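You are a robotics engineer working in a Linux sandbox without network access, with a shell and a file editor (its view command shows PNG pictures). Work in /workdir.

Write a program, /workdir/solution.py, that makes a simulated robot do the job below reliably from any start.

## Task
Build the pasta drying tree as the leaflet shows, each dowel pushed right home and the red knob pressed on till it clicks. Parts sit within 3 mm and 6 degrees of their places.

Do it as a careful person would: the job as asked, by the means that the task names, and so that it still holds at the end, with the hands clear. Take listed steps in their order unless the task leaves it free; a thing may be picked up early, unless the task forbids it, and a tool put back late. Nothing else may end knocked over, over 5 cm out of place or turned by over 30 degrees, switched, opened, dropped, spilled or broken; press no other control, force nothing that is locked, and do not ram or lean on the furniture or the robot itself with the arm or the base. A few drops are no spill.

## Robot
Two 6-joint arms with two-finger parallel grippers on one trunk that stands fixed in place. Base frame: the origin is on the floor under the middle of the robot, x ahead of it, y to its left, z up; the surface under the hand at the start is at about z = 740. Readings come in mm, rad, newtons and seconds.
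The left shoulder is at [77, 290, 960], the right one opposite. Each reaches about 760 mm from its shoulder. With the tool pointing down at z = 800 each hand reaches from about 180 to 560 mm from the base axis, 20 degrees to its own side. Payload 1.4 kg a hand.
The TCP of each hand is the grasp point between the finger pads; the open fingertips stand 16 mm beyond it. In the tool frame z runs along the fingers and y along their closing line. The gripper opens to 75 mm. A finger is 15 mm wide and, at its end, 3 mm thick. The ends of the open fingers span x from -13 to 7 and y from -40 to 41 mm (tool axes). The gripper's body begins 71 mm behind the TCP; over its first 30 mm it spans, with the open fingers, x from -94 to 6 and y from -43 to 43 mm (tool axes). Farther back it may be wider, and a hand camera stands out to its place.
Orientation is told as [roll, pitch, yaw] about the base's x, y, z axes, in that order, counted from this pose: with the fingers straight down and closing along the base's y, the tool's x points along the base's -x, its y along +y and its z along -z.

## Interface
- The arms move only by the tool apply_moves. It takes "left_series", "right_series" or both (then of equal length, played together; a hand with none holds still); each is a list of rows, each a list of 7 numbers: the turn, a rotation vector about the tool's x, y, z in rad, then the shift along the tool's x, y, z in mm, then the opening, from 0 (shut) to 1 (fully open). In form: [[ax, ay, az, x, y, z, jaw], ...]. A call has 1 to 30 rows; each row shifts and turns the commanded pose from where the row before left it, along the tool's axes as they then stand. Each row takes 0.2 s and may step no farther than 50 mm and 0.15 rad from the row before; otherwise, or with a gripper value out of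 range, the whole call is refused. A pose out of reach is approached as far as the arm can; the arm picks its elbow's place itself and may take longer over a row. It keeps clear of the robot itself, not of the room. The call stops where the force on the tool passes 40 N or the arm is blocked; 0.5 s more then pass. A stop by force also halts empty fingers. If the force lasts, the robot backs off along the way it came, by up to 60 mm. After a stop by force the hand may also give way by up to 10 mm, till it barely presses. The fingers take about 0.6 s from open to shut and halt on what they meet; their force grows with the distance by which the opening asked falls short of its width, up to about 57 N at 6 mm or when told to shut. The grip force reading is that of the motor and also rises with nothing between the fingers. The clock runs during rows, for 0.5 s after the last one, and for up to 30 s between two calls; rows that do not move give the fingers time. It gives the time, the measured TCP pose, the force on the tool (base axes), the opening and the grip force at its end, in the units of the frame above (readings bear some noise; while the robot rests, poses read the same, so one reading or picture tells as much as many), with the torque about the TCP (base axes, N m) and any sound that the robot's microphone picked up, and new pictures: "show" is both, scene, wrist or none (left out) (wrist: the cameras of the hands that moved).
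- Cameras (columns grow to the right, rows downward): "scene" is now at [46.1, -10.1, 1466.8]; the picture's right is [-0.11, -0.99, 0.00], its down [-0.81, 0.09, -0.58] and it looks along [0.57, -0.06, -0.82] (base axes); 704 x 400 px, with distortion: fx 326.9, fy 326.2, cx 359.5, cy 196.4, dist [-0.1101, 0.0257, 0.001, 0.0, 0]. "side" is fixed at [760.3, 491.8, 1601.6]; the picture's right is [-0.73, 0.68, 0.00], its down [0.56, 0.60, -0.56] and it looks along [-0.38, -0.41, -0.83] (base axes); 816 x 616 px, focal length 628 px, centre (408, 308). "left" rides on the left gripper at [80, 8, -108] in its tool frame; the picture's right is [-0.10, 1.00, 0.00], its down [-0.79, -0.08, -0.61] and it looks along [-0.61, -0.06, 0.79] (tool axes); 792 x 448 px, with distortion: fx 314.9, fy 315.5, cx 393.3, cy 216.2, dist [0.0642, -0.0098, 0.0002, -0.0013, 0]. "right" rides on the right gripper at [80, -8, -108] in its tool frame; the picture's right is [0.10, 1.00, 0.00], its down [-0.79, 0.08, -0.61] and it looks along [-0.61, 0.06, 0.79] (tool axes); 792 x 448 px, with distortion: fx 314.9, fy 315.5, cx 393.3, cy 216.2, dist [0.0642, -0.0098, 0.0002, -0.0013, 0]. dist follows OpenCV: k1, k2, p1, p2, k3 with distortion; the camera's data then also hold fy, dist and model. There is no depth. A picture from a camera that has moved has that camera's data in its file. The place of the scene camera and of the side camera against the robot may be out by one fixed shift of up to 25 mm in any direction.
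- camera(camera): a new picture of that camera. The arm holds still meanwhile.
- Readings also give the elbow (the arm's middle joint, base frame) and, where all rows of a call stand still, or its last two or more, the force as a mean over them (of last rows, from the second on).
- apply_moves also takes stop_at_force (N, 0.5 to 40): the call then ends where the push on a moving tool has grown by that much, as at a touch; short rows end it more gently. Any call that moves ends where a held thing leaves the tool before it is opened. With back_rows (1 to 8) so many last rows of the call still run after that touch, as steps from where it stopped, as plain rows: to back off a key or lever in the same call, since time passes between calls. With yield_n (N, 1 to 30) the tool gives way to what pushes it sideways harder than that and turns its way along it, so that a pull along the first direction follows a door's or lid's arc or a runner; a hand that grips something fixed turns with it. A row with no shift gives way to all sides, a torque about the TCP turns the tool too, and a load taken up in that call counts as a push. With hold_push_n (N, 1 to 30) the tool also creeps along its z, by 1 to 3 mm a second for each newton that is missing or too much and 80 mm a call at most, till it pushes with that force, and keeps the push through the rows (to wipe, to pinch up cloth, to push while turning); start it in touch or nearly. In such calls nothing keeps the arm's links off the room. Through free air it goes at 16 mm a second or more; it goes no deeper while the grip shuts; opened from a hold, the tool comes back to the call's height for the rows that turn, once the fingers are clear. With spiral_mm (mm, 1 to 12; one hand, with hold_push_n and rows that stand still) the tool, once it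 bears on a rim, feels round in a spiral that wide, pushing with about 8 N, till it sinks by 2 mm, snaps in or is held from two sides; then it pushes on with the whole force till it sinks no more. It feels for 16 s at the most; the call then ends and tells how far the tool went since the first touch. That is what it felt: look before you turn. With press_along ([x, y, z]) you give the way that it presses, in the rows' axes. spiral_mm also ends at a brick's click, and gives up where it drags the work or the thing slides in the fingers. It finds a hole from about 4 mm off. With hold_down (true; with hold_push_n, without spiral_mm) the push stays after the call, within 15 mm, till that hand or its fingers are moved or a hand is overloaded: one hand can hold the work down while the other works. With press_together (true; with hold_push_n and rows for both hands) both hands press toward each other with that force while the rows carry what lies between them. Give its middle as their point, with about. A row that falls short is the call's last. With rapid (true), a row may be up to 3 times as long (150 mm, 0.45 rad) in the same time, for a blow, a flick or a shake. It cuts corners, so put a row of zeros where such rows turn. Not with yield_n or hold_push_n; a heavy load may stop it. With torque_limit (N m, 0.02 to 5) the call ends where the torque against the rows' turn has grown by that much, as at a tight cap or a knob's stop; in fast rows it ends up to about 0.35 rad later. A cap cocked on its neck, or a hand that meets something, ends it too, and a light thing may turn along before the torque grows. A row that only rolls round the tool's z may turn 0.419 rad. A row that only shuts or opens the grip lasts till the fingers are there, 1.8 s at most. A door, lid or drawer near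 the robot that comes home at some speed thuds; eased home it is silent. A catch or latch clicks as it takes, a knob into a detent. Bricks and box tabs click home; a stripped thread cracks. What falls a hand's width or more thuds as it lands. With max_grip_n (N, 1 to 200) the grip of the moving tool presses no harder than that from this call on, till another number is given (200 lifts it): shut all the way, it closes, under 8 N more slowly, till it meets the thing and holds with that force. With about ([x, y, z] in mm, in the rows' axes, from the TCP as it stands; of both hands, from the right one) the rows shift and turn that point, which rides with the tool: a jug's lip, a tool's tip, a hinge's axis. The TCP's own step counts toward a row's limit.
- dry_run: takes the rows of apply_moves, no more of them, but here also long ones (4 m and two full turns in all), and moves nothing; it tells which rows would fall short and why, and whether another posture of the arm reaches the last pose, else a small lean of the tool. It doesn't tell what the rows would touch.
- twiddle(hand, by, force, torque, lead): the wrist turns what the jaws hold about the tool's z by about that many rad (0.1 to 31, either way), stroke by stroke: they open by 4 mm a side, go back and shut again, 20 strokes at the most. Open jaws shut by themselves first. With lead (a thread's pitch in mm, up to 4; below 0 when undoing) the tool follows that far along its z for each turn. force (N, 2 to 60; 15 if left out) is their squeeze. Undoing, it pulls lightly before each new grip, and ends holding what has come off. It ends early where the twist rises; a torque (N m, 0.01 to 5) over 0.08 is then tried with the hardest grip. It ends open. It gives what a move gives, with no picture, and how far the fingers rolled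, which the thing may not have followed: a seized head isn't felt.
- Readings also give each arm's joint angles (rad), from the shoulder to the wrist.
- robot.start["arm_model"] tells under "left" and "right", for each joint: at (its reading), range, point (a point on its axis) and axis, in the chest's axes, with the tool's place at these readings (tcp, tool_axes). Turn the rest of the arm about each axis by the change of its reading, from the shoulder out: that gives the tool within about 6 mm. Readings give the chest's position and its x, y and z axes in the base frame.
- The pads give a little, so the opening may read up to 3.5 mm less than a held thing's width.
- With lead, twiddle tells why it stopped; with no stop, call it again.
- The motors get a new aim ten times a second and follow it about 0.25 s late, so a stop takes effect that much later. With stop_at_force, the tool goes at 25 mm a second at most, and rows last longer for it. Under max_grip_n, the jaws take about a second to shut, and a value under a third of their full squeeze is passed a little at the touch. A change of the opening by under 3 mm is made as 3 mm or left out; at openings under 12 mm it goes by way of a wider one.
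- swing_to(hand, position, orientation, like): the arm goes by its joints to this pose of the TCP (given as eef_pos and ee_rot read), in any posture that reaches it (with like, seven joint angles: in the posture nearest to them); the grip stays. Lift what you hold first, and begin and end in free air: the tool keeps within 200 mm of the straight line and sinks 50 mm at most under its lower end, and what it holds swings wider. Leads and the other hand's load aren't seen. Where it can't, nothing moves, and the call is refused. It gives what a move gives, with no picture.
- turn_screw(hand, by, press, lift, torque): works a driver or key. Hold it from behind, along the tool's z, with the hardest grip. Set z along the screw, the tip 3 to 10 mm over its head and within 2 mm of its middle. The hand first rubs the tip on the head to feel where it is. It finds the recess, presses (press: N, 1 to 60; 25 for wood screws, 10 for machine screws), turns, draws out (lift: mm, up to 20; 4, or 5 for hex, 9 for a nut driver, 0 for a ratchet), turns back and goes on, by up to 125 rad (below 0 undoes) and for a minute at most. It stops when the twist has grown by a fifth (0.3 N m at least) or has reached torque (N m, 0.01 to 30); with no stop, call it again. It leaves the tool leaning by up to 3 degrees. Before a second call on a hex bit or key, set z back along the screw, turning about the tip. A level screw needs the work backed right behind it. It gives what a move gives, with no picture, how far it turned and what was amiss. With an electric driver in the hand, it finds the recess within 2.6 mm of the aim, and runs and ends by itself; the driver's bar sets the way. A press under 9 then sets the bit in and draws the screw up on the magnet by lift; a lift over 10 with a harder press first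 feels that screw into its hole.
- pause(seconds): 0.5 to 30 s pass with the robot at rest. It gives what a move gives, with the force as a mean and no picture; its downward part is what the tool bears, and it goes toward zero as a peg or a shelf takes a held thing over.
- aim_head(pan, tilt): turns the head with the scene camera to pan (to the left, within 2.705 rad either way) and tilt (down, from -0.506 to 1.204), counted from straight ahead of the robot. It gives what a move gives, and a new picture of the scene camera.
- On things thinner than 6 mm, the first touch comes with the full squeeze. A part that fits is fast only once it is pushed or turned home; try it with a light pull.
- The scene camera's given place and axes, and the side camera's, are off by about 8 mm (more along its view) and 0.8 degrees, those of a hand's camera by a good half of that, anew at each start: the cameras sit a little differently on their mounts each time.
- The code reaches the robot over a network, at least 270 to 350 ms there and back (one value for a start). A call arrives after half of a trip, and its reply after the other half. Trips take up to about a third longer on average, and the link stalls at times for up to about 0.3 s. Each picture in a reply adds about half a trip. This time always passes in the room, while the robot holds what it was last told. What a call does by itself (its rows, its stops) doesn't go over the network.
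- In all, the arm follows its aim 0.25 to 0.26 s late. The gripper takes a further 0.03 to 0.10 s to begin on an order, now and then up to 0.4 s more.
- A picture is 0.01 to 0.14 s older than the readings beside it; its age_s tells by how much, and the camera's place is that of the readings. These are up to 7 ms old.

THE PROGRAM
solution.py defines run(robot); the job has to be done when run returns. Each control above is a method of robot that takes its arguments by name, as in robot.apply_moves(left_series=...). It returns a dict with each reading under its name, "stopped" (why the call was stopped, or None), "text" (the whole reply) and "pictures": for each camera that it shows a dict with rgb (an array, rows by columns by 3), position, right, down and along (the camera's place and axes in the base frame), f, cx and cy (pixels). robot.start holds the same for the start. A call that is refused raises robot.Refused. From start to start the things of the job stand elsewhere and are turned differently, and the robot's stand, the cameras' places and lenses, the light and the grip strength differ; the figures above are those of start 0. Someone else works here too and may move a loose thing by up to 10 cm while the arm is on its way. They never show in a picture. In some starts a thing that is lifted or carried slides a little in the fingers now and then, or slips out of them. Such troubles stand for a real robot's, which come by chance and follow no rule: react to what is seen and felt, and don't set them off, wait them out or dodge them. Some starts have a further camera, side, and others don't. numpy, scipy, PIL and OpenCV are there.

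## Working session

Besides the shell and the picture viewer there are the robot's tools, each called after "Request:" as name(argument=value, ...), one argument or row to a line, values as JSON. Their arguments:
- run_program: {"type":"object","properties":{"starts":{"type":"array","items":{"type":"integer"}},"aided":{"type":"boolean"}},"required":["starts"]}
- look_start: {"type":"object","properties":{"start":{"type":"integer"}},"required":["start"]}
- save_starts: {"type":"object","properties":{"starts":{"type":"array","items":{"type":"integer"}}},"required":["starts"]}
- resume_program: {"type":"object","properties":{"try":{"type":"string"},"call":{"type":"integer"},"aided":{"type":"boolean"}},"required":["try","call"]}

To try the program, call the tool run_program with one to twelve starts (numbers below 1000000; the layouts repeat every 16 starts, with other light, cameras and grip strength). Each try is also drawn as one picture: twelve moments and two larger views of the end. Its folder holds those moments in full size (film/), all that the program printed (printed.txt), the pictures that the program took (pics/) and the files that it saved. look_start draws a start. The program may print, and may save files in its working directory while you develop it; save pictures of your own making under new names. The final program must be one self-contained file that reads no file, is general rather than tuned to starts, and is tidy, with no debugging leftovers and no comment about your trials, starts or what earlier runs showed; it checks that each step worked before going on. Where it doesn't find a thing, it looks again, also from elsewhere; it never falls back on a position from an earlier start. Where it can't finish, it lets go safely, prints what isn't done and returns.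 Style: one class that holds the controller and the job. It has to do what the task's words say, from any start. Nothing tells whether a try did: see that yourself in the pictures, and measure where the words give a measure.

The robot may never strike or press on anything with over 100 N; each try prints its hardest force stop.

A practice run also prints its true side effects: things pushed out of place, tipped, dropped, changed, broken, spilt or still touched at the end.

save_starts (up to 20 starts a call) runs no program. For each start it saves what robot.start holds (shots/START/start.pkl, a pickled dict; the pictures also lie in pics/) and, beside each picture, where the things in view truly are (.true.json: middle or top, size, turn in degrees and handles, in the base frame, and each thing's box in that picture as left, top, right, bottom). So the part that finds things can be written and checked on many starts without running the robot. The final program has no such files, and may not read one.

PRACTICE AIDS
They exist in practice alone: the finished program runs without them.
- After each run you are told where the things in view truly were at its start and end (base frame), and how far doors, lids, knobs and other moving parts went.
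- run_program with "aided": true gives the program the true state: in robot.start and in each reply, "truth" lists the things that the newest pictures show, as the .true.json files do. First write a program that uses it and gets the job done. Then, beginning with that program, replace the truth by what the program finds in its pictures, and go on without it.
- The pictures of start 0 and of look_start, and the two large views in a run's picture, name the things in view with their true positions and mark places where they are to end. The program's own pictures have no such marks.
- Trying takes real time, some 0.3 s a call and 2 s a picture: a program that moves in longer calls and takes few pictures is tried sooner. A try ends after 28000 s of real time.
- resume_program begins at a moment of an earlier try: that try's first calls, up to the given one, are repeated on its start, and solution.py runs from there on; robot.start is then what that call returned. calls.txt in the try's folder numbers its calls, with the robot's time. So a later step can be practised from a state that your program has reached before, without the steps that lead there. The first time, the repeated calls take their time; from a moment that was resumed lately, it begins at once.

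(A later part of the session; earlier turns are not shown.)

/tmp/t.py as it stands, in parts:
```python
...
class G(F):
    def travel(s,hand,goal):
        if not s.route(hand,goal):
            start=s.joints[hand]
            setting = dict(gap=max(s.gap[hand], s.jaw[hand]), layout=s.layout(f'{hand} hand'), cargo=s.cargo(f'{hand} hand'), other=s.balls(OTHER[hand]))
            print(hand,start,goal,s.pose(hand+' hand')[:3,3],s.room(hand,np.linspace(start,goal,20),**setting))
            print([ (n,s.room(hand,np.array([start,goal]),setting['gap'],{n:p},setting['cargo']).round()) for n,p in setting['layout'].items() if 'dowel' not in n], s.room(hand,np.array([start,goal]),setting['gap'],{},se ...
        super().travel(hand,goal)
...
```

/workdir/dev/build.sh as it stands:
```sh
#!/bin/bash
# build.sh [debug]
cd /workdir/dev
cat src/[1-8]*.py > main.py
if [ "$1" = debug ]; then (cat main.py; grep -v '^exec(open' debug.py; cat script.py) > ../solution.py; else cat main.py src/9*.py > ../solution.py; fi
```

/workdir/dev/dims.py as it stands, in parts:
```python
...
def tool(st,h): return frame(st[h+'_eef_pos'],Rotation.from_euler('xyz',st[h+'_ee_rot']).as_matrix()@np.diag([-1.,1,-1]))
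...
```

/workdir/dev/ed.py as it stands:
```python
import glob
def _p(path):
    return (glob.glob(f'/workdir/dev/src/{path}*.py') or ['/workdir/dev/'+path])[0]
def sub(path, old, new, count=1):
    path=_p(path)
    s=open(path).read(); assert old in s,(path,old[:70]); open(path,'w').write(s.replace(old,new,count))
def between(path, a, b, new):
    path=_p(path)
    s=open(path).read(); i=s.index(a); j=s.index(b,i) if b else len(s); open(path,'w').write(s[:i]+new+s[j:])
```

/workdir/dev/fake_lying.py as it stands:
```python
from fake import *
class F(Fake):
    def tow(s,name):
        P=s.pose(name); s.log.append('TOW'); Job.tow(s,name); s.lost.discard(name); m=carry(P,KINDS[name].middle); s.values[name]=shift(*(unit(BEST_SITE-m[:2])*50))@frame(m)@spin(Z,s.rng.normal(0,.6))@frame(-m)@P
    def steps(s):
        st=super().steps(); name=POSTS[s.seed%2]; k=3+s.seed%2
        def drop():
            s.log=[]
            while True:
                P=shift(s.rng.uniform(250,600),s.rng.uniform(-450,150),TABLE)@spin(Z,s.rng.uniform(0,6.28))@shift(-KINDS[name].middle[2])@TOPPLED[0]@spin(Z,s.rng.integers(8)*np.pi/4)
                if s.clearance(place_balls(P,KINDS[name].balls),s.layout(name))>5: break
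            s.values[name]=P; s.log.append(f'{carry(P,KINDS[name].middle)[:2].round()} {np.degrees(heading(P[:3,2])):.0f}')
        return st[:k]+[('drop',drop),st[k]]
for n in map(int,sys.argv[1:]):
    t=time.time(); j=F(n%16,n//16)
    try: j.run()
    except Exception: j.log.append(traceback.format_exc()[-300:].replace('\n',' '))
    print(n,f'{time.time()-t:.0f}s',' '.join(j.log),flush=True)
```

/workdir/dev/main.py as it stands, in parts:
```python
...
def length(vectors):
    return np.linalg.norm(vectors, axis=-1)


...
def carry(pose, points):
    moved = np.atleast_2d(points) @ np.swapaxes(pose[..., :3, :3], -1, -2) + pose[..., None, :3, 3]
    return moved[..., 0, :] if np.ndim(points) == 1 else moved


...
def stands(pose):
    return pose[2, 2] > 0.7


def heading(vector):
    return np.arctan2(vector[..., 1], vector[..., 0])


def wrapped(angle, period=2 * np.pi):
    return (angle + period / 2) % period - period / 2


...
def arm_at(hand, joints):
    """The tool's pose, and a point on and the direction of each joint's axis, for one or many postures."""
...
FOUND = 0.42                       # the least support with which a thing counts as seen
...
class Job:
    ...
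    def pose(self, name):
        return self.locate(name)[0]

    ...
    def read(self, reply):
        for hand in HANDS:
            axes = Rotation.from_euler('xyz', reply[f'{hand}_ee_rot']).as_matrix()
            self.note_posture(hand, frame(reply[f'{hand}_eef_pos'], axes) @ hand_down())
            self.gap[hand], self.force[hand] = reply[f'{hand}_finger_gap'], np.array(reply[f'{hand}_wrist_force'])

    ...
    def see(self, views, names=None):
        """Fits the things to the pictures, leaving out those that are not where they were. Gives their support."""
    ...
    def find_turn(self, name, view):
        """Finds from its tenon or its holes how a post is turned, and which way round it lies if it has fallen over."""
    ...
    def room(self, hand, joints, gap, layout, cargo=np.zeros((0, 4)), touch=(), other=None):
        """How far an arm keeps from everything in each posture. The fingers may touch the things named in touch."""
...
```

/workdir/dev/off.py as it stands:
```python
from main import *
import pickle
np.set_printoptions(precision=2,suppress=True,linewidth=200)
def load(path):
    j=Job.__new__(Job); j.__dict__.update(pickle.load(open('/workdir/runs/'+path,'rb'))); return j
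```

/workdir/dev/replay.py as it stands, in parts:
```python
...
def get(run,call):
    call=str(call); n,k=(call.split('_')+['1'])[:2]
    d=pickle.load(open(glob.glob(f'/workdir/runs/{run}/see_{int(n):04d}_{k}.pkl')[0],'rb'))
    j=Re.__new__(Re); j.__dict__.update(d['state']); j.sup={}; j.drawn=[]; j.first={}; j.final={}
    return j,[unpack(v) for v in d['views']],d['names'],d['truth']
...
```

```bash
cd /workdir/dev && python3 - <<'EOF'
from ed import *
between('60','        random = np.random.default_rng(1)','        out, back = [], []','''        random = np.random.default_rng(int(margin))
        scatter = random.normal(0, 0.35, (1200, 6)) * random.uniform(0.3, 1.5, (1200, 1))
        vias = start + random.uniform(-0.1, 1.1, (1200, 1)) * (goal - start) + scatter
        over_table = np.all(np.abs(arm_at(hand, vias).tool[:, :3, 3] - (400, 0, 950)) < (300, 560, 300), 1)
        vias = vias[over_table & (self.room(hand, vias, **setting) > margin + 5)]
        vias = vias[np.argsort(travel(vias, start) + travel(vias, goal))]
        vias = np.vstack([vias[:130], vias[130::4]])
''')
EOF
./build.sh debug; export OMP_NUM_THREADS=1 OPENBLAS_NUM_THREADS=1; echo 118 135 203 220 271 492 | xargs -P2 -n1 timeout 200 python3 fake_lying.py | grep -v '^Not done' | sort -n
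cat > /tmp/t2.py <<'EOF'
import sys,re,glob; sys.path.insert(0,'/workdir/dev')
from replay import *
TRUE={'plain':'plain post','drilled':'drilled post'}
for run in sorted(glob.glob('/workdir/runs/03[78]_*')):
    out=[]
    for m in re.finditer(r'\[(\d+) \d+s\] see [lr] (plain|drilled)=\d+ +[\d.]+s',open(run+'/notes.txt').read()):
        call,name=m[1],m[2]
        if len(out)>5 or not glob.glob(f'{run}/see_{int(call):04d}_2.pkl'): continue
        j,views,names,truth=get(run.split('/')[-1],call)
        if j.parents[name] or names is not None: continue
        seen=j.see(views); 
        if seen.get(name,0)<=FOUND: continue
        j.find_turn(name,views[0]); seen=j.see(views,[name]); P=j.pose(name)
        t=[t for t in truth if t['name']==TRUE[name]]
        if not t: continue
        t=t[0]
        if stands(P): out.append(f"{name[0]}{wrapped(np.degrees(heading(P[:3,0]))-t['yaw'],360 if name=='drilled' else 180):.0f}")
        else: out.append(f"{call}:L{name[0]}{100*seen[name]:.0f}/{length((carry(P,np.array([0,0,60.5 if name=='plain' else 88.5]))-t['centre'])):.0f}mm")
    print(run[-11:],' '.join(out),flush=True)
EOF
timeout 500 python3 /tmp/t2.py
```

```text
118 7s [ 596. -321.] 58 drilled:rp108c7.5 drilled:rp56c4.1
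135 10s [ 463. -316.] 48 plain:rp64c3.5
203 26s [ 558. -411.] -23 TOW TOW plain:rp88c4.4 plain:rp64c5.2
220 9s [ 431. -380.] -67 drilled:rp88c6.3
271 22s [586. 141.] -121 TOW TOW plain:lp88c5.0 plain:lp64c3.0
492 16s [ 566. -215.] 172 plain:rp72c6.7 FAIL the plain post: the right arm finds no free way
037_start15 p0 d-1
037_start17 p-0 d-1
037_start19 p-1 d-0 d-2
037_start23 p0 d-2
037_start24 p-3 d-2
037_start25 p-1 d-0
037_start27 d-1 p-2
037_start29 d1 p1
/037_start3 p-0 d0
037_start31 p1 d-1
037_start34 p0 d0
/037_start4 p-1 d-3
/038_start0 p-1 115:Lp100/11mm d-1 221:Ld99/9mm
/038_start1 p0 106:Lp99/3mm 161:Lp95/2mm d-1 221:Ld46/13mm 235:Ld77/10mm
038_start10 p1 127:Lp54/31mm 170:Lp44/32mm
038_start11 d-1 39:Ld100/8mm 45:Ld100/8mm 51:Ld100/8mm 57:Ld100/8mm 63:Ld100/8mm
038_start12 d-0 p0 153:Lp98/5mm 210:Ld99/4mm 317:Ld100/5mm 419:Ld100/6mm
038_start13 d-0 37:Ld100/6mm p1 174:Lp100/6mm 274:Lp99/7mm 376:Lp100/7mm
038_start14 p-1 p1 d1 184:Ld100/13mm 184:Ld100/13mm 192:Ld100/13mm
/038_start2 p1 133:Lp90/1mm 242:Lp95/4mm 342:Lp95/4mm 448:Lp95/4mm 557:Lp97/5mm
/038_start5 d-1 p-1 59:Lp82/2mm 90:Lp100/3mm 103:Lp86/5mm 226:Lp98/7mm
/038_start6 p-0 120:Lp99/10mm d-2
/038_start7 p-1 41:Lp82/10mm d-1 193:Ld100/5mm
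/038_start8 p-2 126:Lp82/17mm 134:Lp100/9mm 142:Lp100/9mm 150:Lp100/9mm 158:Lp100/9mm
```

```bash
cd /workdir/dev; ls; wc -l src/*; cat build.sh rs.sh fk.sh
```

```text
armdraw.py
base.py
build.sh
cal.pkl
cal2.pkl
cal3.py
debug.py
dims.py
dry.py
dry2.py
dry3.py
dry4.py
dry5.py
dry6.py
ed.py
entries.py
entries2.py
fake.py
fake2.py
fake3.py
fake_lying.py
fin.py
fingerfit.py
fingerfit2.py
fitlib.py
fk.sh
forces.py
hist.py
hook.py
kin.py
knobfit.py
knobtest.py
last.sh
lay.py
main.py
mem.py
mem2.py
mon.sh
mon.txt
mont.py
mounts.pkl
multi.py
off.py
pair.py
replay.py
rs.sh
script.py
script_dowel.py
script_drop.py
script_mount.py
script_push.py
script_run.py
slid.pkl
slid.py
slid1.py
slid2.py
src
src_v1
src_v2
src_v3
src_v4
survey_test.py
t.py
t2.py
t3.py
t4.py
verd.pkl
verd.py
verd2.py
vis.py
zoom.py
   108 src/10_geometry.py
   100 src/20_robot.py
   214 src/30_shapes.py
   148 src/40_pictures.py
   322 src/50_filter.py
   187 src/55_survey.py
   207 src/60_motion.py
   107 src/70_steps.py
   211 src/75_carry.py
   197 src/80_join.py
   123 src/85_job.py
     3 src/90_run.py
  1927 total
#!/bin/bash
# build.sh [debug]
cd /workdir/dev
cat src/[1-8]*.py > main.py
if [ "$1" = debug ]; then (cat main.py; grep -v '^exec(open' debug.py; cat script.py) > ../solution.py; else cat main.py src/9*.py > ../solution.py; fi
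#!/bin/bash
# rs.sh RUN CALL LABEL : build for resuming; without arguments a whole run
cd /workdir/dev; cp ${S:-script_run}.py script.py
[ -n "$1" ] && sed -i "s|^RESUME = None|RESUME = ('$1/state_$(printf %04d $2).pkl', '$3')|" script.py
./build.sh debug
#!/bin/bash
export OMP_NUM_THREADS=1 OPENBLAS_NUM_THREADS=1
echo "$@" | tr ' ' '\n' | xargs -P2 -n1 timeout 280 python3 fake.py | grep -v '^Not done' | sort -n
```

```bash
cd /workdir/dev; cat src/10_geometry* src/20_robot* src/30_shapes*
```

```text
"""Builds the pasta drying tree with two soft arms.

One Kalman filter holds the places of the parts together with the errors of the arms and cameras, and is
fed with the edges that the cameras see. Lengths are in mm, angles in rad, poses are 4 x 4 matrices.
"""

import re
from functools import partial
from types import SimpleNamespace as Box

import cv2
import numpy as np
from scipy.spatial import ConvexHull
from scipy.spatial.transform import Rotation

# ---------------------------------------------------------------------------------------------- poses

X, Y, Z = np.eye(3)
DEGREE = np.pi / 180


def length(vectors):
    return np.linalg.norm(vectors, axis=-1)


def unit(vectors):
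    return vectors / np.maximum(length(vectors), 1e-12)[..., None]


def frame(at=(0, 0, 0), axes=np.eye(3)):
    """A pose, or a stack of poses, from its origin and its axes (as columns)."""
    pose = np.zeros(np.broadcast_shapes(np.shape(at)[:-1], np.shape(axes)[:-2]) + (4, 4))
    pose[..., :3, :3], pose[..., :3, 3], pose[..., 3, 3] = axes, at, 1
    return pose


def shift(x=0.0, y=0.0, z=0.0):
    return frame(np.stack(np.broadcast_arrays(x, y, z), -1))


def spin(axis, angle):
    vectors = np.multiply.outer(angle, axis)
    return frame(axes=Rotation.from_rotvec(vectors.reshape(-1, 3)).as_matrix().reshape(vectors.shape + (3,)))


def twist(six):
    return frame(six[:3], cv2.Rodrigues(np.array(six[3:], float))[0])


def twist_of(pose):
    return np.r_[pose[:3, 3], Rotation.from_matrix(pose[:3, :3]).as_rotvec()]


def inverse(pose):
    back = np.swapaxes(pose[..., :3, :3], -1, -2)
    return frame(-(back @ pose[..., :3, 3:])[..., 0], back)


def carry(pose, points):
    moved = np.atleast_2d(points) @ np.swapaxes(pose[..., :3, :3], -1, -2) + pose[..., None, :3, 3]
    return moved[..., 0, :] if np.ndim(points) == 1 else moved


def adjoint(pose):
    """Turns a small motion along a pose's own axes into one along its parent's."""
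    axes = pose[:3, :3]
    return np.block([[axes, np.cross(pose[:3, 3], axes.T).T], [np.zeros((3, 3)), axes]])


def glide(start, end, shares):
    """Poses on the straight way between two poses."""
    step = twist_of(inverse(start) @ end)
    return np.array([start @ twist(step * share) for share in shares])


def stands(pose):
    return pose[2, 2] > 0.7


def heading(vector):
    return np.arctan2(vector[..., 1], vector[..., 0])


def wrapped(angle, period=2 * np.pi):
    return (angle + period / 2) % period - period / 2


def mesh(*ranges):
    """All combinations of the given values, one flat array for each."""
    return [values.ravel() for values in np.meshgrid(*ranges, indexing='ij')]


def spread(shifts, degrees):
    """The covariance of a pose from its standard deviations."""
    return np.diag(np.r_[np.broadcast_to(shifts, 3), np.broadcast_to(degrees, 3) * DEGREE] ** 2)


def level_spread(pose, shifts, degrees):
    """The covariance of a pose from its standard deviations along and about the base's axes."""
    turn = adjoint(frame(axes=pose[:3, :3].T))
    return turn @ spread(shifts, degrees) @ turn.T


def hand_down(pitch=0.0, yaw=0.0):
    """The hand's attitude with the fingers down, then tipped forward by pitch and turned by yaw."""
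    return spin(Z, yaw) @ spin(Y, np.pi - np.asarray(pitch))


# ---------------------------------------------------------------------------------------------- the robot

HANDS = ('left', 'right')
OTHER = {'left': 'right', 'right': 'left'}
SHOULDER = {'left': np.array([60.0, 300.0, 960.0]), 'right': np.array([60.0, -300.0, 960.0])}
HIP, UPPER_ARM, FOREARM, CRANK, WRIST = 20.0, 264.0, 252.3, 0.2402, 74.0
WRIST_TO_TCP = np.array([44.0, 0.0, 166.3])
JOINT_LOW = np.array([-2.3, -1.45, 0.5, -1.5, -1.3, -2.0])
JOINT_HIGH = np.array([2.3, 2.0, 2.9, 1.5, 1.3, 2.0])
JOINT_STIFFNESS = np.array([80.0, 80.0, 80.0, 10.0, 10.0, 10.0]) * 1000   # N mm per rad
JOINT_FRICTION = np.array([2.5, 3.5, 3.5, 3.0, 3.0, 3.0]) / 1000          # rad by which a joint trails its aim
JOINT_LEVER = np.array([450.0, 450.0, 350.0, 250.0, 200.0, 150.0])        # mm of travel per rad, roughly
FULL_GAP = 75.0
ARM_GUARD = 26.0                                                          # the robot keeps its arms this far apart
PARK = {'left': shift(200, 480, 1000) @ hand_down(0.2, 0.9), 'right': shift(200, -480, 1000) @ hand_down(0.2, -0.9)}
ROBOT_PLATE = (shift(-38, 0, 845), np.array([200.0, 430.0, 35.0]))
ARM_FOOT = np.array([62.0, 62.0, 60.0])
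ROBOT_MAST = (shift(-20, 0, 1200), np.array([70.0, 70.0, 340.0]))

# The left finger in the tool frame, with y counted from the pad: cross sections, and the edges that its camera sees.
FINGER_SECTIONS = ([(6.3, -0.9, 17), (6.3, 2.3, 17), (-3, -0.6, 17), (-3, 2.3, 17)],
                   [(6.3, 0.9, -13), (6.3, 7.5, -13), (-30, 0.8, -13), (-30, 7.5, -13)],
                   [(6.4, 3.7, -62), (6.4, 24, -52), (6.4, 24, -62), (-75, 3.7, -62), (-75, 24, -62)])
FINGER_EDGES = (((6.3, -0.69, 13.8), (6.38, 2.81, -45.3)), ((-6.2, -0.37, 12.6), (-36.8, 1.23, -20.9)),
                ((6.1, 2.86, 13.1), (6.19, 7.0, -10.1)), ((6.22, 8.32, -14.9), (6.53, 22.8, -50.0)))
# Balls (x, y, z, radius) that fill one finger, and the rest of the hand with its camera.
FINGER_BALLS = np.array([(2, 1, 12.5, 4.5), (-1, 2, 3, 8), (-3, 4, -12, 10), (-20, 4, -13, 9), (-7, 8, -33, 14),
                         (-35, 8, -35, 14), (-10, 12, -52, 16), (-40, 12, -54, 16)], float)
HAND_BALLS = np.array([(x, y, -86, 27) for x in (-70, -44, -18) for y in (-32, 0, 32)]
                      + [(-44, 0, -128, 38), (-44, 0, -166, 42), (82, 0, -115, 25), (35, 0, -118, 22)], float)
# Balls that fill the upper arm, the forearm and the wrist with its motor, each in the frame of its link.
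LINK_BALLS = (np.array([(0, 0, 106, 45), (0, 0, 185, 45)], float),
              np.array([(0, 0, 0, 55), (0, 0, 63, 48), (0, 0, 126, 42), (0, 0, 189, 40)], float),
              np.array([(0, 0, 0, 45), (-62, 0, 48, 36), (-62, 0, 74, 38)], float))


def arm_at(hand, joints):
    """The tool's pose, and a point on and the direction of each joint's axis, for one or many postures."""
    swing, shoulder, elbow, nod, wag, roll = np.moveaxis(joints, -1, 0)
    links = [frame(SHOULDER[hand]) @ spin(Z, swing)]
    links.append(links[-1] @ shift(x=HIP) @ spin(Y, shoulder))
    links.append(links[-1] @ shift(z=UPPER_ARM) @ spin(Y, elbow - CRANK))
    links.append(links[-1] @ shift(z=FOREARM) @ spin(Y, nod + CRANK))
    links.append(links[-1] @ shift(z=WRIST) @ spin(X, wag))
    links.append(links[-1] @ spin(Z, roll))
    return Box(tool=links[-1] @ frame(WRIST_TO_TCP), links=links, points=np.stack([link[..., :3, 3] for link in links], -2),
               axes=np.stack([link[..., :3, k] for link, k in zip(links, (2, 1, 1, 1, 0, 2))], -2))


def joints_at(hand, tool):
    """The elbow-up posture for one or many tool poses; a pose beyond reach gives a stretched elbow."""
    wrist = carry(tool, -WRIST_TO_TCP) - SHOULDER[hand]
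    swing = heading(wrist)
    axes = spin(Z, -swing) @ tool
    pitch = np.arctan2(axes[..., 0, 2], axes[..., 2, 2]) % (2 * np.pi)
    out = length(wrist[..., :2]) - HIP - WRIST * np.sin(pitch)
    up = wrist[..., 2] - WRIST * np.cos(pitch)
    bend = np.arccos(np.clip((out ** 2 + up ** 2 - UPPER_ARM ** 2 - FOREARM ** 2) / (2 * UPPER_ARM * FOREARM), -1, 1))
    shoulder = np.arctan2(out, up) - np.arctan2(FOREARM * np.sin(bend), UPPER_ARM + FOREARM * np.cos(bend))
    return np.stack([swing, shoulder, bend + CRANK, pitch - shoulder - bend - CRANK,
                     -np.arcsin(np.clip(axes[..., 1, 2], -1, 1)), np.arctan2(axes[..., 1, 0], axes[..., 1, 1])], -1)


def leeway(joints):
    """The least distance of any joint from its limit; below 0 the posture is out of reach."""
    return np.minimum(joints - JOINT_LOW, JOINT_HIGH - joints).min(-1)


def strain(joints):
    """A cost that prefers postures with a straight wrist and room to spare."""
    return 0.6 * joints[..., 4] ** 2 + 0.25 * joints[..., 5] ** 2 + 12 * np.clip(0.2 - leeway(joints), 0, None)


def place_balls(pose, balls):
    centres = carry(pose, balls[:, :3])
    return np.concatenate([centres, np.broadcast_to(balls[:, 3:], centres.shape[:-1] + (1,))], -1)


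def finger_balls(gap):
    return np.vstack([(FINGER_BALLS + (0, gap / 2, 0, 0)) * (1, side, 1, 1) for side in (-1, 1)])


def hand_balls(tool, gap):
    return place_balls(tool, np.vstack([finger_balls(gap), HAND_BALLS]))


def link_balls(arm):
    return np.concatenate([place_balls(link, balls) for link, balls in zip(arm.links[1:], LINK_BALLS)], -2)


def gap_to_box(balls, pose, half):
    beyond = np.abs((balls[..., :3] - pose[:3, 3]) @ pose[:3, :3]) - half
    return (length(np.maximum(beyond, 0)) + np.minimum(beyond.max(-1), 0) - balls[..., 3]).min(-1)


def gap_to_balls(balls, others):
    square = (balls[..., :3] ** 2).sum(-1)[..., None] + (others[:, :3] ** 2).sum(-1) - 2 * balls[..., :3] @ others[:, :3].T
    return (np.sqrt(np.maximum(square, 0)) - balls[..., 3:] - others[:, 3]).min((-1, -2))


# ---------------------------------------------------------------------------------------------- the parts

def slab(x0, x1, y0, y1, z0, z1):
    return np.column_stack(mesh((x0, x1), (y0, y1), (z0, z1))).astype(float)


def tenon(z0, z1):
    return np.vstack([slab(-12, 12, -8, 8, z0, z1 - 2), slab(-10, 10, -6, 6, z1, z1)])


def lathe(profile, sides):
    angles = (np.arange(sides) + 0.5) * 2 * np.pi / sides
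    return np.vstack([np.c_[r * np.cos(angles), r * np.sin(angles), np.full(sides, z)] for r, z in profile])


def octagon(height):
    radius = 20 / np.cos(np.pi / 8)
    return lathe([(radius, 0), (radius, height)], 8)


def planes_of(corners):
    return np.unique(np.round(ConvexHull(corners).equations, 5), axis=0)


def within(solids, points, margin=0.0):
    inside = [(points @ planes[:, :3].T + planes[:, 3]).max(1) < margin for planes in solids]
    return np.any([np.zeros(len(points), bool)] + inside, 0)


def edge_rows(corners, step):
    """Samples along the edges of a convex piece: point, tangent, and the normals of the two faces."""
    corners = np.unique(np.round(corners, 6), axis=0)
    hull, rows = ConvexHull(corners), []
    for face, neighbours in enumerate(hull.neighbors):
        for corner, other in enumerate(neighbours):
            first, second = hull.equations[[face, other], :3]
            if other > face and first @ second < 0.9999:
                a, b = corners[np.delete(hull.simplices[face], corner)]
                count = max(1, round(length(b - a) / step))
                rows += [(a + (b - a) * (k + 0.5) / count, unit(b - a), first, second) for k in range(count)]
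    return np.array(rows)


def mark_rows(points, tangents, normal):
    """Samples of a line that is drawn on a face."""
    return np.stack(np.broadcast_arrays(points, unit(tangents), normal, normal), 1)


def shape(pieces, step=3.0, marks=()):
    """A body of convex pieces: its solids, and samples of all edges but the seams between the pieces."""
    solids, kept = [planes_of(piece) for piece in pieces], list(marks)
    for k, piece in enumerate(pieces):
        rows, others = edge_rows(piece, step), solids[:k] + solids[k + 1:]
        keep = ~within(others, rows[:, 0] + 0.02 * (rows[:, 2] + rows[:, 3]))
        for near, far in ((2, 3), (3, 2)):
            normal = rows[:, near].copy()
            onward = rows[:, 0] + 0.05 * unit(rows[:, far] - normal * np.sum(normal * rows[:, far], 1, keepdims=True))
            below, above = within(others, onward - 0.02 * normal), within(others, onward + 0.02 * normal)
            keep &= above | ~below
            rows[below & above, far] = normal[below & above]
        kept.append(rows[keep])
    points, tangents, first, second = np.swapaxes(np.concatenate(kept), 0, 1)
    bend = np.sum(first * second, 1)
    return Box(solids=solids, points=points, tangents=tangents, first=first, second=second,
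               smooth=(bend > 0.8) & (bend < 0.9999), sunk=1.7 * within(solids, points + 0.1 * unit(first + second)))


def kind(label, pieces, bulk, step=3.0, marks=(), pits=(), twins=frame()[None], tracked=True, lean=0.0):
    """A kind of thing.

    bulk: boxes round it, the main one first. pits: the mouths of its dark holes. twins: turns that leave it as it is.
    """
    boxes = [(frame((corners.max(0) + corners.min(0)) / 2), np.ptp(corners, axis=0) / 2) for corners in bulk]
    balls = []
    for pose, half in boxes:
        radius = half.min()
        places = mesh(*[np.linspace(radius - h, h - radius, int(np.ceil(min(h / radius, 12)))) for h in half])
        balls += [(*centre, radius) for centre in np.column_stack(places) + pose[:3, 3]]
    boxes = [(spin(Y, lean) @ pose, half) for pose, half in boxes]
    pieces = [carry(spin(Y, lean), piece) for piece in pieces]
    return Box(label=label, fine=shape(pieces, step, marks), rough=shape(bulk[:1], max(step, boxes[0][1].max() / 7)),
               boxes=boxes, balls=np.array(balls), middle=boxes[0][0][:3, 3], pits=pits, twins=twins, tracked=tracked,
               pitch=np.clip(np.median(boxes[0][1]) / 3, 4, 12))


def end_for_end(thing):
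    return frame(thing.middle) @ spin(X, np.pi) @ frame(-thing.middle)


def rim_of(mouth):
    """The dark rim of a countersunk hole."""
    angles = np.arange(16) * np.pi / 8
    ring = np.c_[np.cos(angles), np.sin(angles), 0 * angles] @ mouth[:3, :3].T
    return mark_rows(carry(mouth, -Z) + 5.3 * ring, np.cross(mouth[:3, 2], ring), mouth[:3, 2])


def gripper_solids(gap):
    pieces = [slab(62, 102, -20, 20, -140, -90), slab(-80, -8, -36, 36, -210, -120), slab(-94, 6.4, -50, 50, -120, -61)]
    for side in (-1, 1):
        pieces += [(np.array(a + b) + (0, gap / 2, 0)) * (1, side, 1) for a, b in zip(FINGER_SECTIONS, FINGER_SECTIONS[1:])]
    return [planes_of(piece) for piece in pieces]


def finger_marks(gap):
    rows = []
    for side in (-1, 1):
        for ends in FINGER_EDGES:
            a, b = (np.array(ends) + (0, gap / 2, 0)) * (1, side, 1)
            rows.append(mark_rows(np.linspace(a, b, 16), b - a, X))
    return shape([], marks=rows)


# Each part has its origin at the middle of the end that goes on first, and is pushed home against its z.
TABLE = 740.0
BAR_HEIGHT, PLAIN_HEIGHT, DRILLED_HEIGHT, KNOB_CENTRE = 30.0, 95.0, 165.0, 21.5
DOWEL_LENGTH, HOLE_DEPTH, RACK_HEIGHT = 190.0, 30.0, 21.0
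FLIP = spin(Z, np.pi)
SPINS = spin(Z, np.arange(0, 360, 15) * DEGREE)
LAID = spin(Y, np.pi / 2) @ spin(Z, np.pi)   # takes z to x, and x up
MOUTHS = np.array([spin(Z, (k - 2) * np.pi / 4) @ shift(20, 0, 45 + 15 * k) @ LAID for k in range(8)])
MORTISE = spin(X, np.pi)
DOWEL_SEATS = MOUTHS @ shift(z=-HOLE_DEPTH)
KNOB_PROFILE = [(15.5 * np.cos(a), KNOB_CENTRE + 15.5 * np.sin(a)) for a in np.arange(-45, 90, 15) * DEGREE]

FOOT = kind('foot bar', [slab(-140, -25.3, -25, 25, 0, 30), slab(25.3, 140, -25, 25, 0, 30),
                         slab(-25.3, 25.3, -25, 25, 0, 15), tenon(15, 56)],
            [slab(-140, 140, -25, 25, 0, 30), slab(-12, 12, -8, 8, 30, 56)])
CROSS = kind('cross bar', [carry(turn, piece) for turn in (frame(), FLIP) for piece in (
                 slab(-25, 25, 25.4, 140, 0, 30),
                 np.vstack([slab(-25, 25, 8.25, 25.4, 15, 29), slab(-25, 25, 9.25, 25.4, 30, 30)]),
                 np.vstack([slab(12.3, 25, -9.25, 9.25, 15, 29), slab(13.3, 25, -9.25, 9.25, 30, 30)]))],
             [slab(-25, 25, -140, 140, 0, 30)], pits=[shift(z=30)])
PLAIN = kind('plain post', [octagon(PLAIN_HEIGHT), tenon(PLAIN_HEIGHT, 121)],
             [slab(-19, 19, -19, 19, 0, 102), slab(-12, 12, -8, 8, 102, 121)], 2.0, pits=[MORTISE])
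DRILLED = kind('drilled post', [octagon(DRILLED_HEIGHT), lathe([(5, DRILLED_HEIGHT), (5, 176), (4, 177)], 24)],
               [slab(-19, 19, -19, 19, 0, DRILLED_HEIGHT), slab(-5, 5, -5, 5, DRILLED_HEIGHT, 177)], 2.0,
               [rim_of(mouth) for mouth in MOUTHS], [MORTISE, *MOUTHS])
DOWEL = kind('dowel', [lathe([(3.5, 0), (5, 1.5), (5, DOWEL_LENGTH - 1.5), (3.5, DOWEL_LENGTH)], 24)],
             [slab(-4.5, 4.5, -4.5, 4.5, 0, DOWEL_LENGTH)],
             twins=np.vstack([SPINS, shift(z=DOWEL_LENGTH) @ spin(X, np.pi) @ SPINS]))
KNOB = kind('knob', [lathe(KNOB_PROFILE, 32), lathe([(12.5, 0), (12.5, 11)], 32)], [slab(-13, 13, -13, 13, 4, 35)], twins=SPINS)
RACK = kind('dowel rest', [slab(-72, 72, -154, 154, 0, 6)], [slab(-72, 72, -154, 154, 0, 7), slab(-75, -57, -154, 154, 7, 25),
                                                           slab(57, 75, -154, 154, 7, 25)], 20.0, tracked=False)
LEAFLET = kind('leaflet', [slab(0, 4, -220, 220, 0, 310)], [slab(0, 40, -230, 230, 0, 315)], 20.0,
               tracked=False, lean=28 * DEGREE)
LINK_SOLIDS = [[planes_of(box)] for box in 2 * [slab(-50, 50, -50, 50, -40, 300)] + [slab(-92, 40, -38, 38, -40, 108)]]
BARS, POSTS = ('foot', 'cross'), ('plain', 'drilled')
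DOWELS = [f'dowel {k + 1}' for k in range(8)]
KINDS = {'foot': FOOT, 'cross': CROSS, 'drilled': DRILLED, 'plain': PLAIN, 'knob': KNOB,
         **dict.fromkeys(DOWELS, DOWEL), 'rack': RACK, 'leaflet': LEAFLET}
# Ways in which a part may rest, each with the turns (degrees) at which it is looked for.
FLAT = (frame(), np.arange(0, 180, 4))
STANDING = (frame(), np.arange(0, 90, 30))
TOPPLED = (shift(z=20) @ LAID, np.arange(0, 180, 4))
ON_RACK = (shift(z=RACK_HEIGHT) @ LAID, np.arange(0, 180, 3))
STAND_OFF, LIFT = 55.0, 40.0


def grips(points, pitches, yaws, widths, costs, base=frame(), weak=False):
    """Poses of the hand on a part: the pads at each point, the hand tipped and turned by so many degrees."""
    poses = base @ frame(points) @ hand_down(pitches * DEGREE, yaws * DEGREE) @ shift(z=-5)
    return Box(poses=poses, widths=widths + 0 * costs, weak=weak + 0 * costs, costs=costs + 3.0 * weak,
               opening=min(FULL_GAP, np.max(widths) + 24))


def foot_grips():
    pitches, yaws = mesh(np.arange(-26, 56, 8), np.arange(0, 360, 90))
    return grips((0, 0, 46), pitches, yaws, np.where(yaws % 180, 24, 16), (pitches / 45) ** 2 + 0.2 * (yaws % 180 > 0))


def cross_grips():
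    places, pitches, yaws = mesh((-115, -85, -60, -46, 46, 60, 85, 115), np.arange(-30, 51, 10), (90, 270))
    return grips(np.c_[0 * places, places, 0 * places + 18], pitches, yaws, 50, (places / 55) ** 2 + (pitches / 45) ** 2)


def post_grips(height):
    """From above near the top; from the side, as for a post that lies, near the middle."""
    depths, pitches, yaws = mesh((16, 32, 48, 72), (-128, -108, -88, -72, *range(-32, 66, 8), 88), np.arange(0, 360, 45))
    costs = np.minimum(((pitches - 15) / 40) ** 2, 4) + np.abs(depths - np.where(np.abs(pitches) > 44, height / 2, 32)) / 60
    return grips(np.outer(height - depths, Z), pitches, yaws, 40, costs)


def knob_grips():
    pitches = np.arange(-40, 61, 5)
    return grips((0, 0, KNOB_CENTRE), pitches, 0, 31, ((pitches - 20) / 40) ** 2)


def dowel_grips():
    places, heights, pitches = mesh((115, 125, 135, 175), (2, 9), np.arange(10, 51, 5))
    costs = ((pitches - 50) / 40) ** 2 + ((places - 135) / 40) ** 2 + 1.0 * (heights > 2)
    return grips(np.c_[places, 0 * places, heights], pitches, 180, 10, costs, inverse(LAID), (heights > 2) | (pitches < 20))


def steadying_grips(holes):
    """Grips on the drilled post level with one of these holes, from behind it and to one side."""
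    holes, rises, pitches = mesh(holes, (0, 8), np.arange(36, 69, 8))
    costs = ((pitches - 68) / 30) ** 2 + 0.3 * (rises == 0)
    return grips(np.outer(MOUTHS[holes, 2, 3] + rises, Z), pitches, heading(MOUTHS[holes, :3, 2]) / DEGREE - 45, 40, costs)


GRIPS = {'foot': foot_grips(), 'cross': cross_grips(), 'plain': post_grips(PLAIN_HEIGHT), 'drilled': post_grips(DRILLED_HEIGHT),
         'knob': knob_grips(), **dict.fromkeys(DOWELS, dowel_grips())}

# How the parts join: on what, in which of these seats, how deep, how close and how much too high to aim,
# the least force of the last push, and how much they wobble afterwards.
HALF_TURNS = np.array([frame(), FLIP])
JOINS = {'cross': Box(base='foot', seats=HALF_TURNS, depth=41.0, play=1.2, high=0.0, firm=8.0, wobble=0.3),
         'plain': Box(base='foot', seats=shift(z=BAR_HEIGHT) @ HALF_TURNS, depth=26.0, play=1.1, high=0.0, firm=8.0, wobble=1.0),
         'drilled': Box(base='plain', seats=shift(z=PLAIN_HEIGHT) @ HALF_TURNS, depth=26.0, play=1.1, high=0.0, firm=8.0, wobble=1.0),
         'knob': Box(base='drilled', seats=shift(z=DRILLED_HEIGHT) @ SPINS, depth=12.0, play=0.8, high=0.0, firm=8.0, wobble=0.3)}
DOWEL_JOINS = [Box(base='drilled', seats=seat @ SPINS, depth=HOLE_DEPTH, play=0.9, high=0.6, firm=19.0, wobble=0.4)
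               for seat in DOWEL_SEATS]
```

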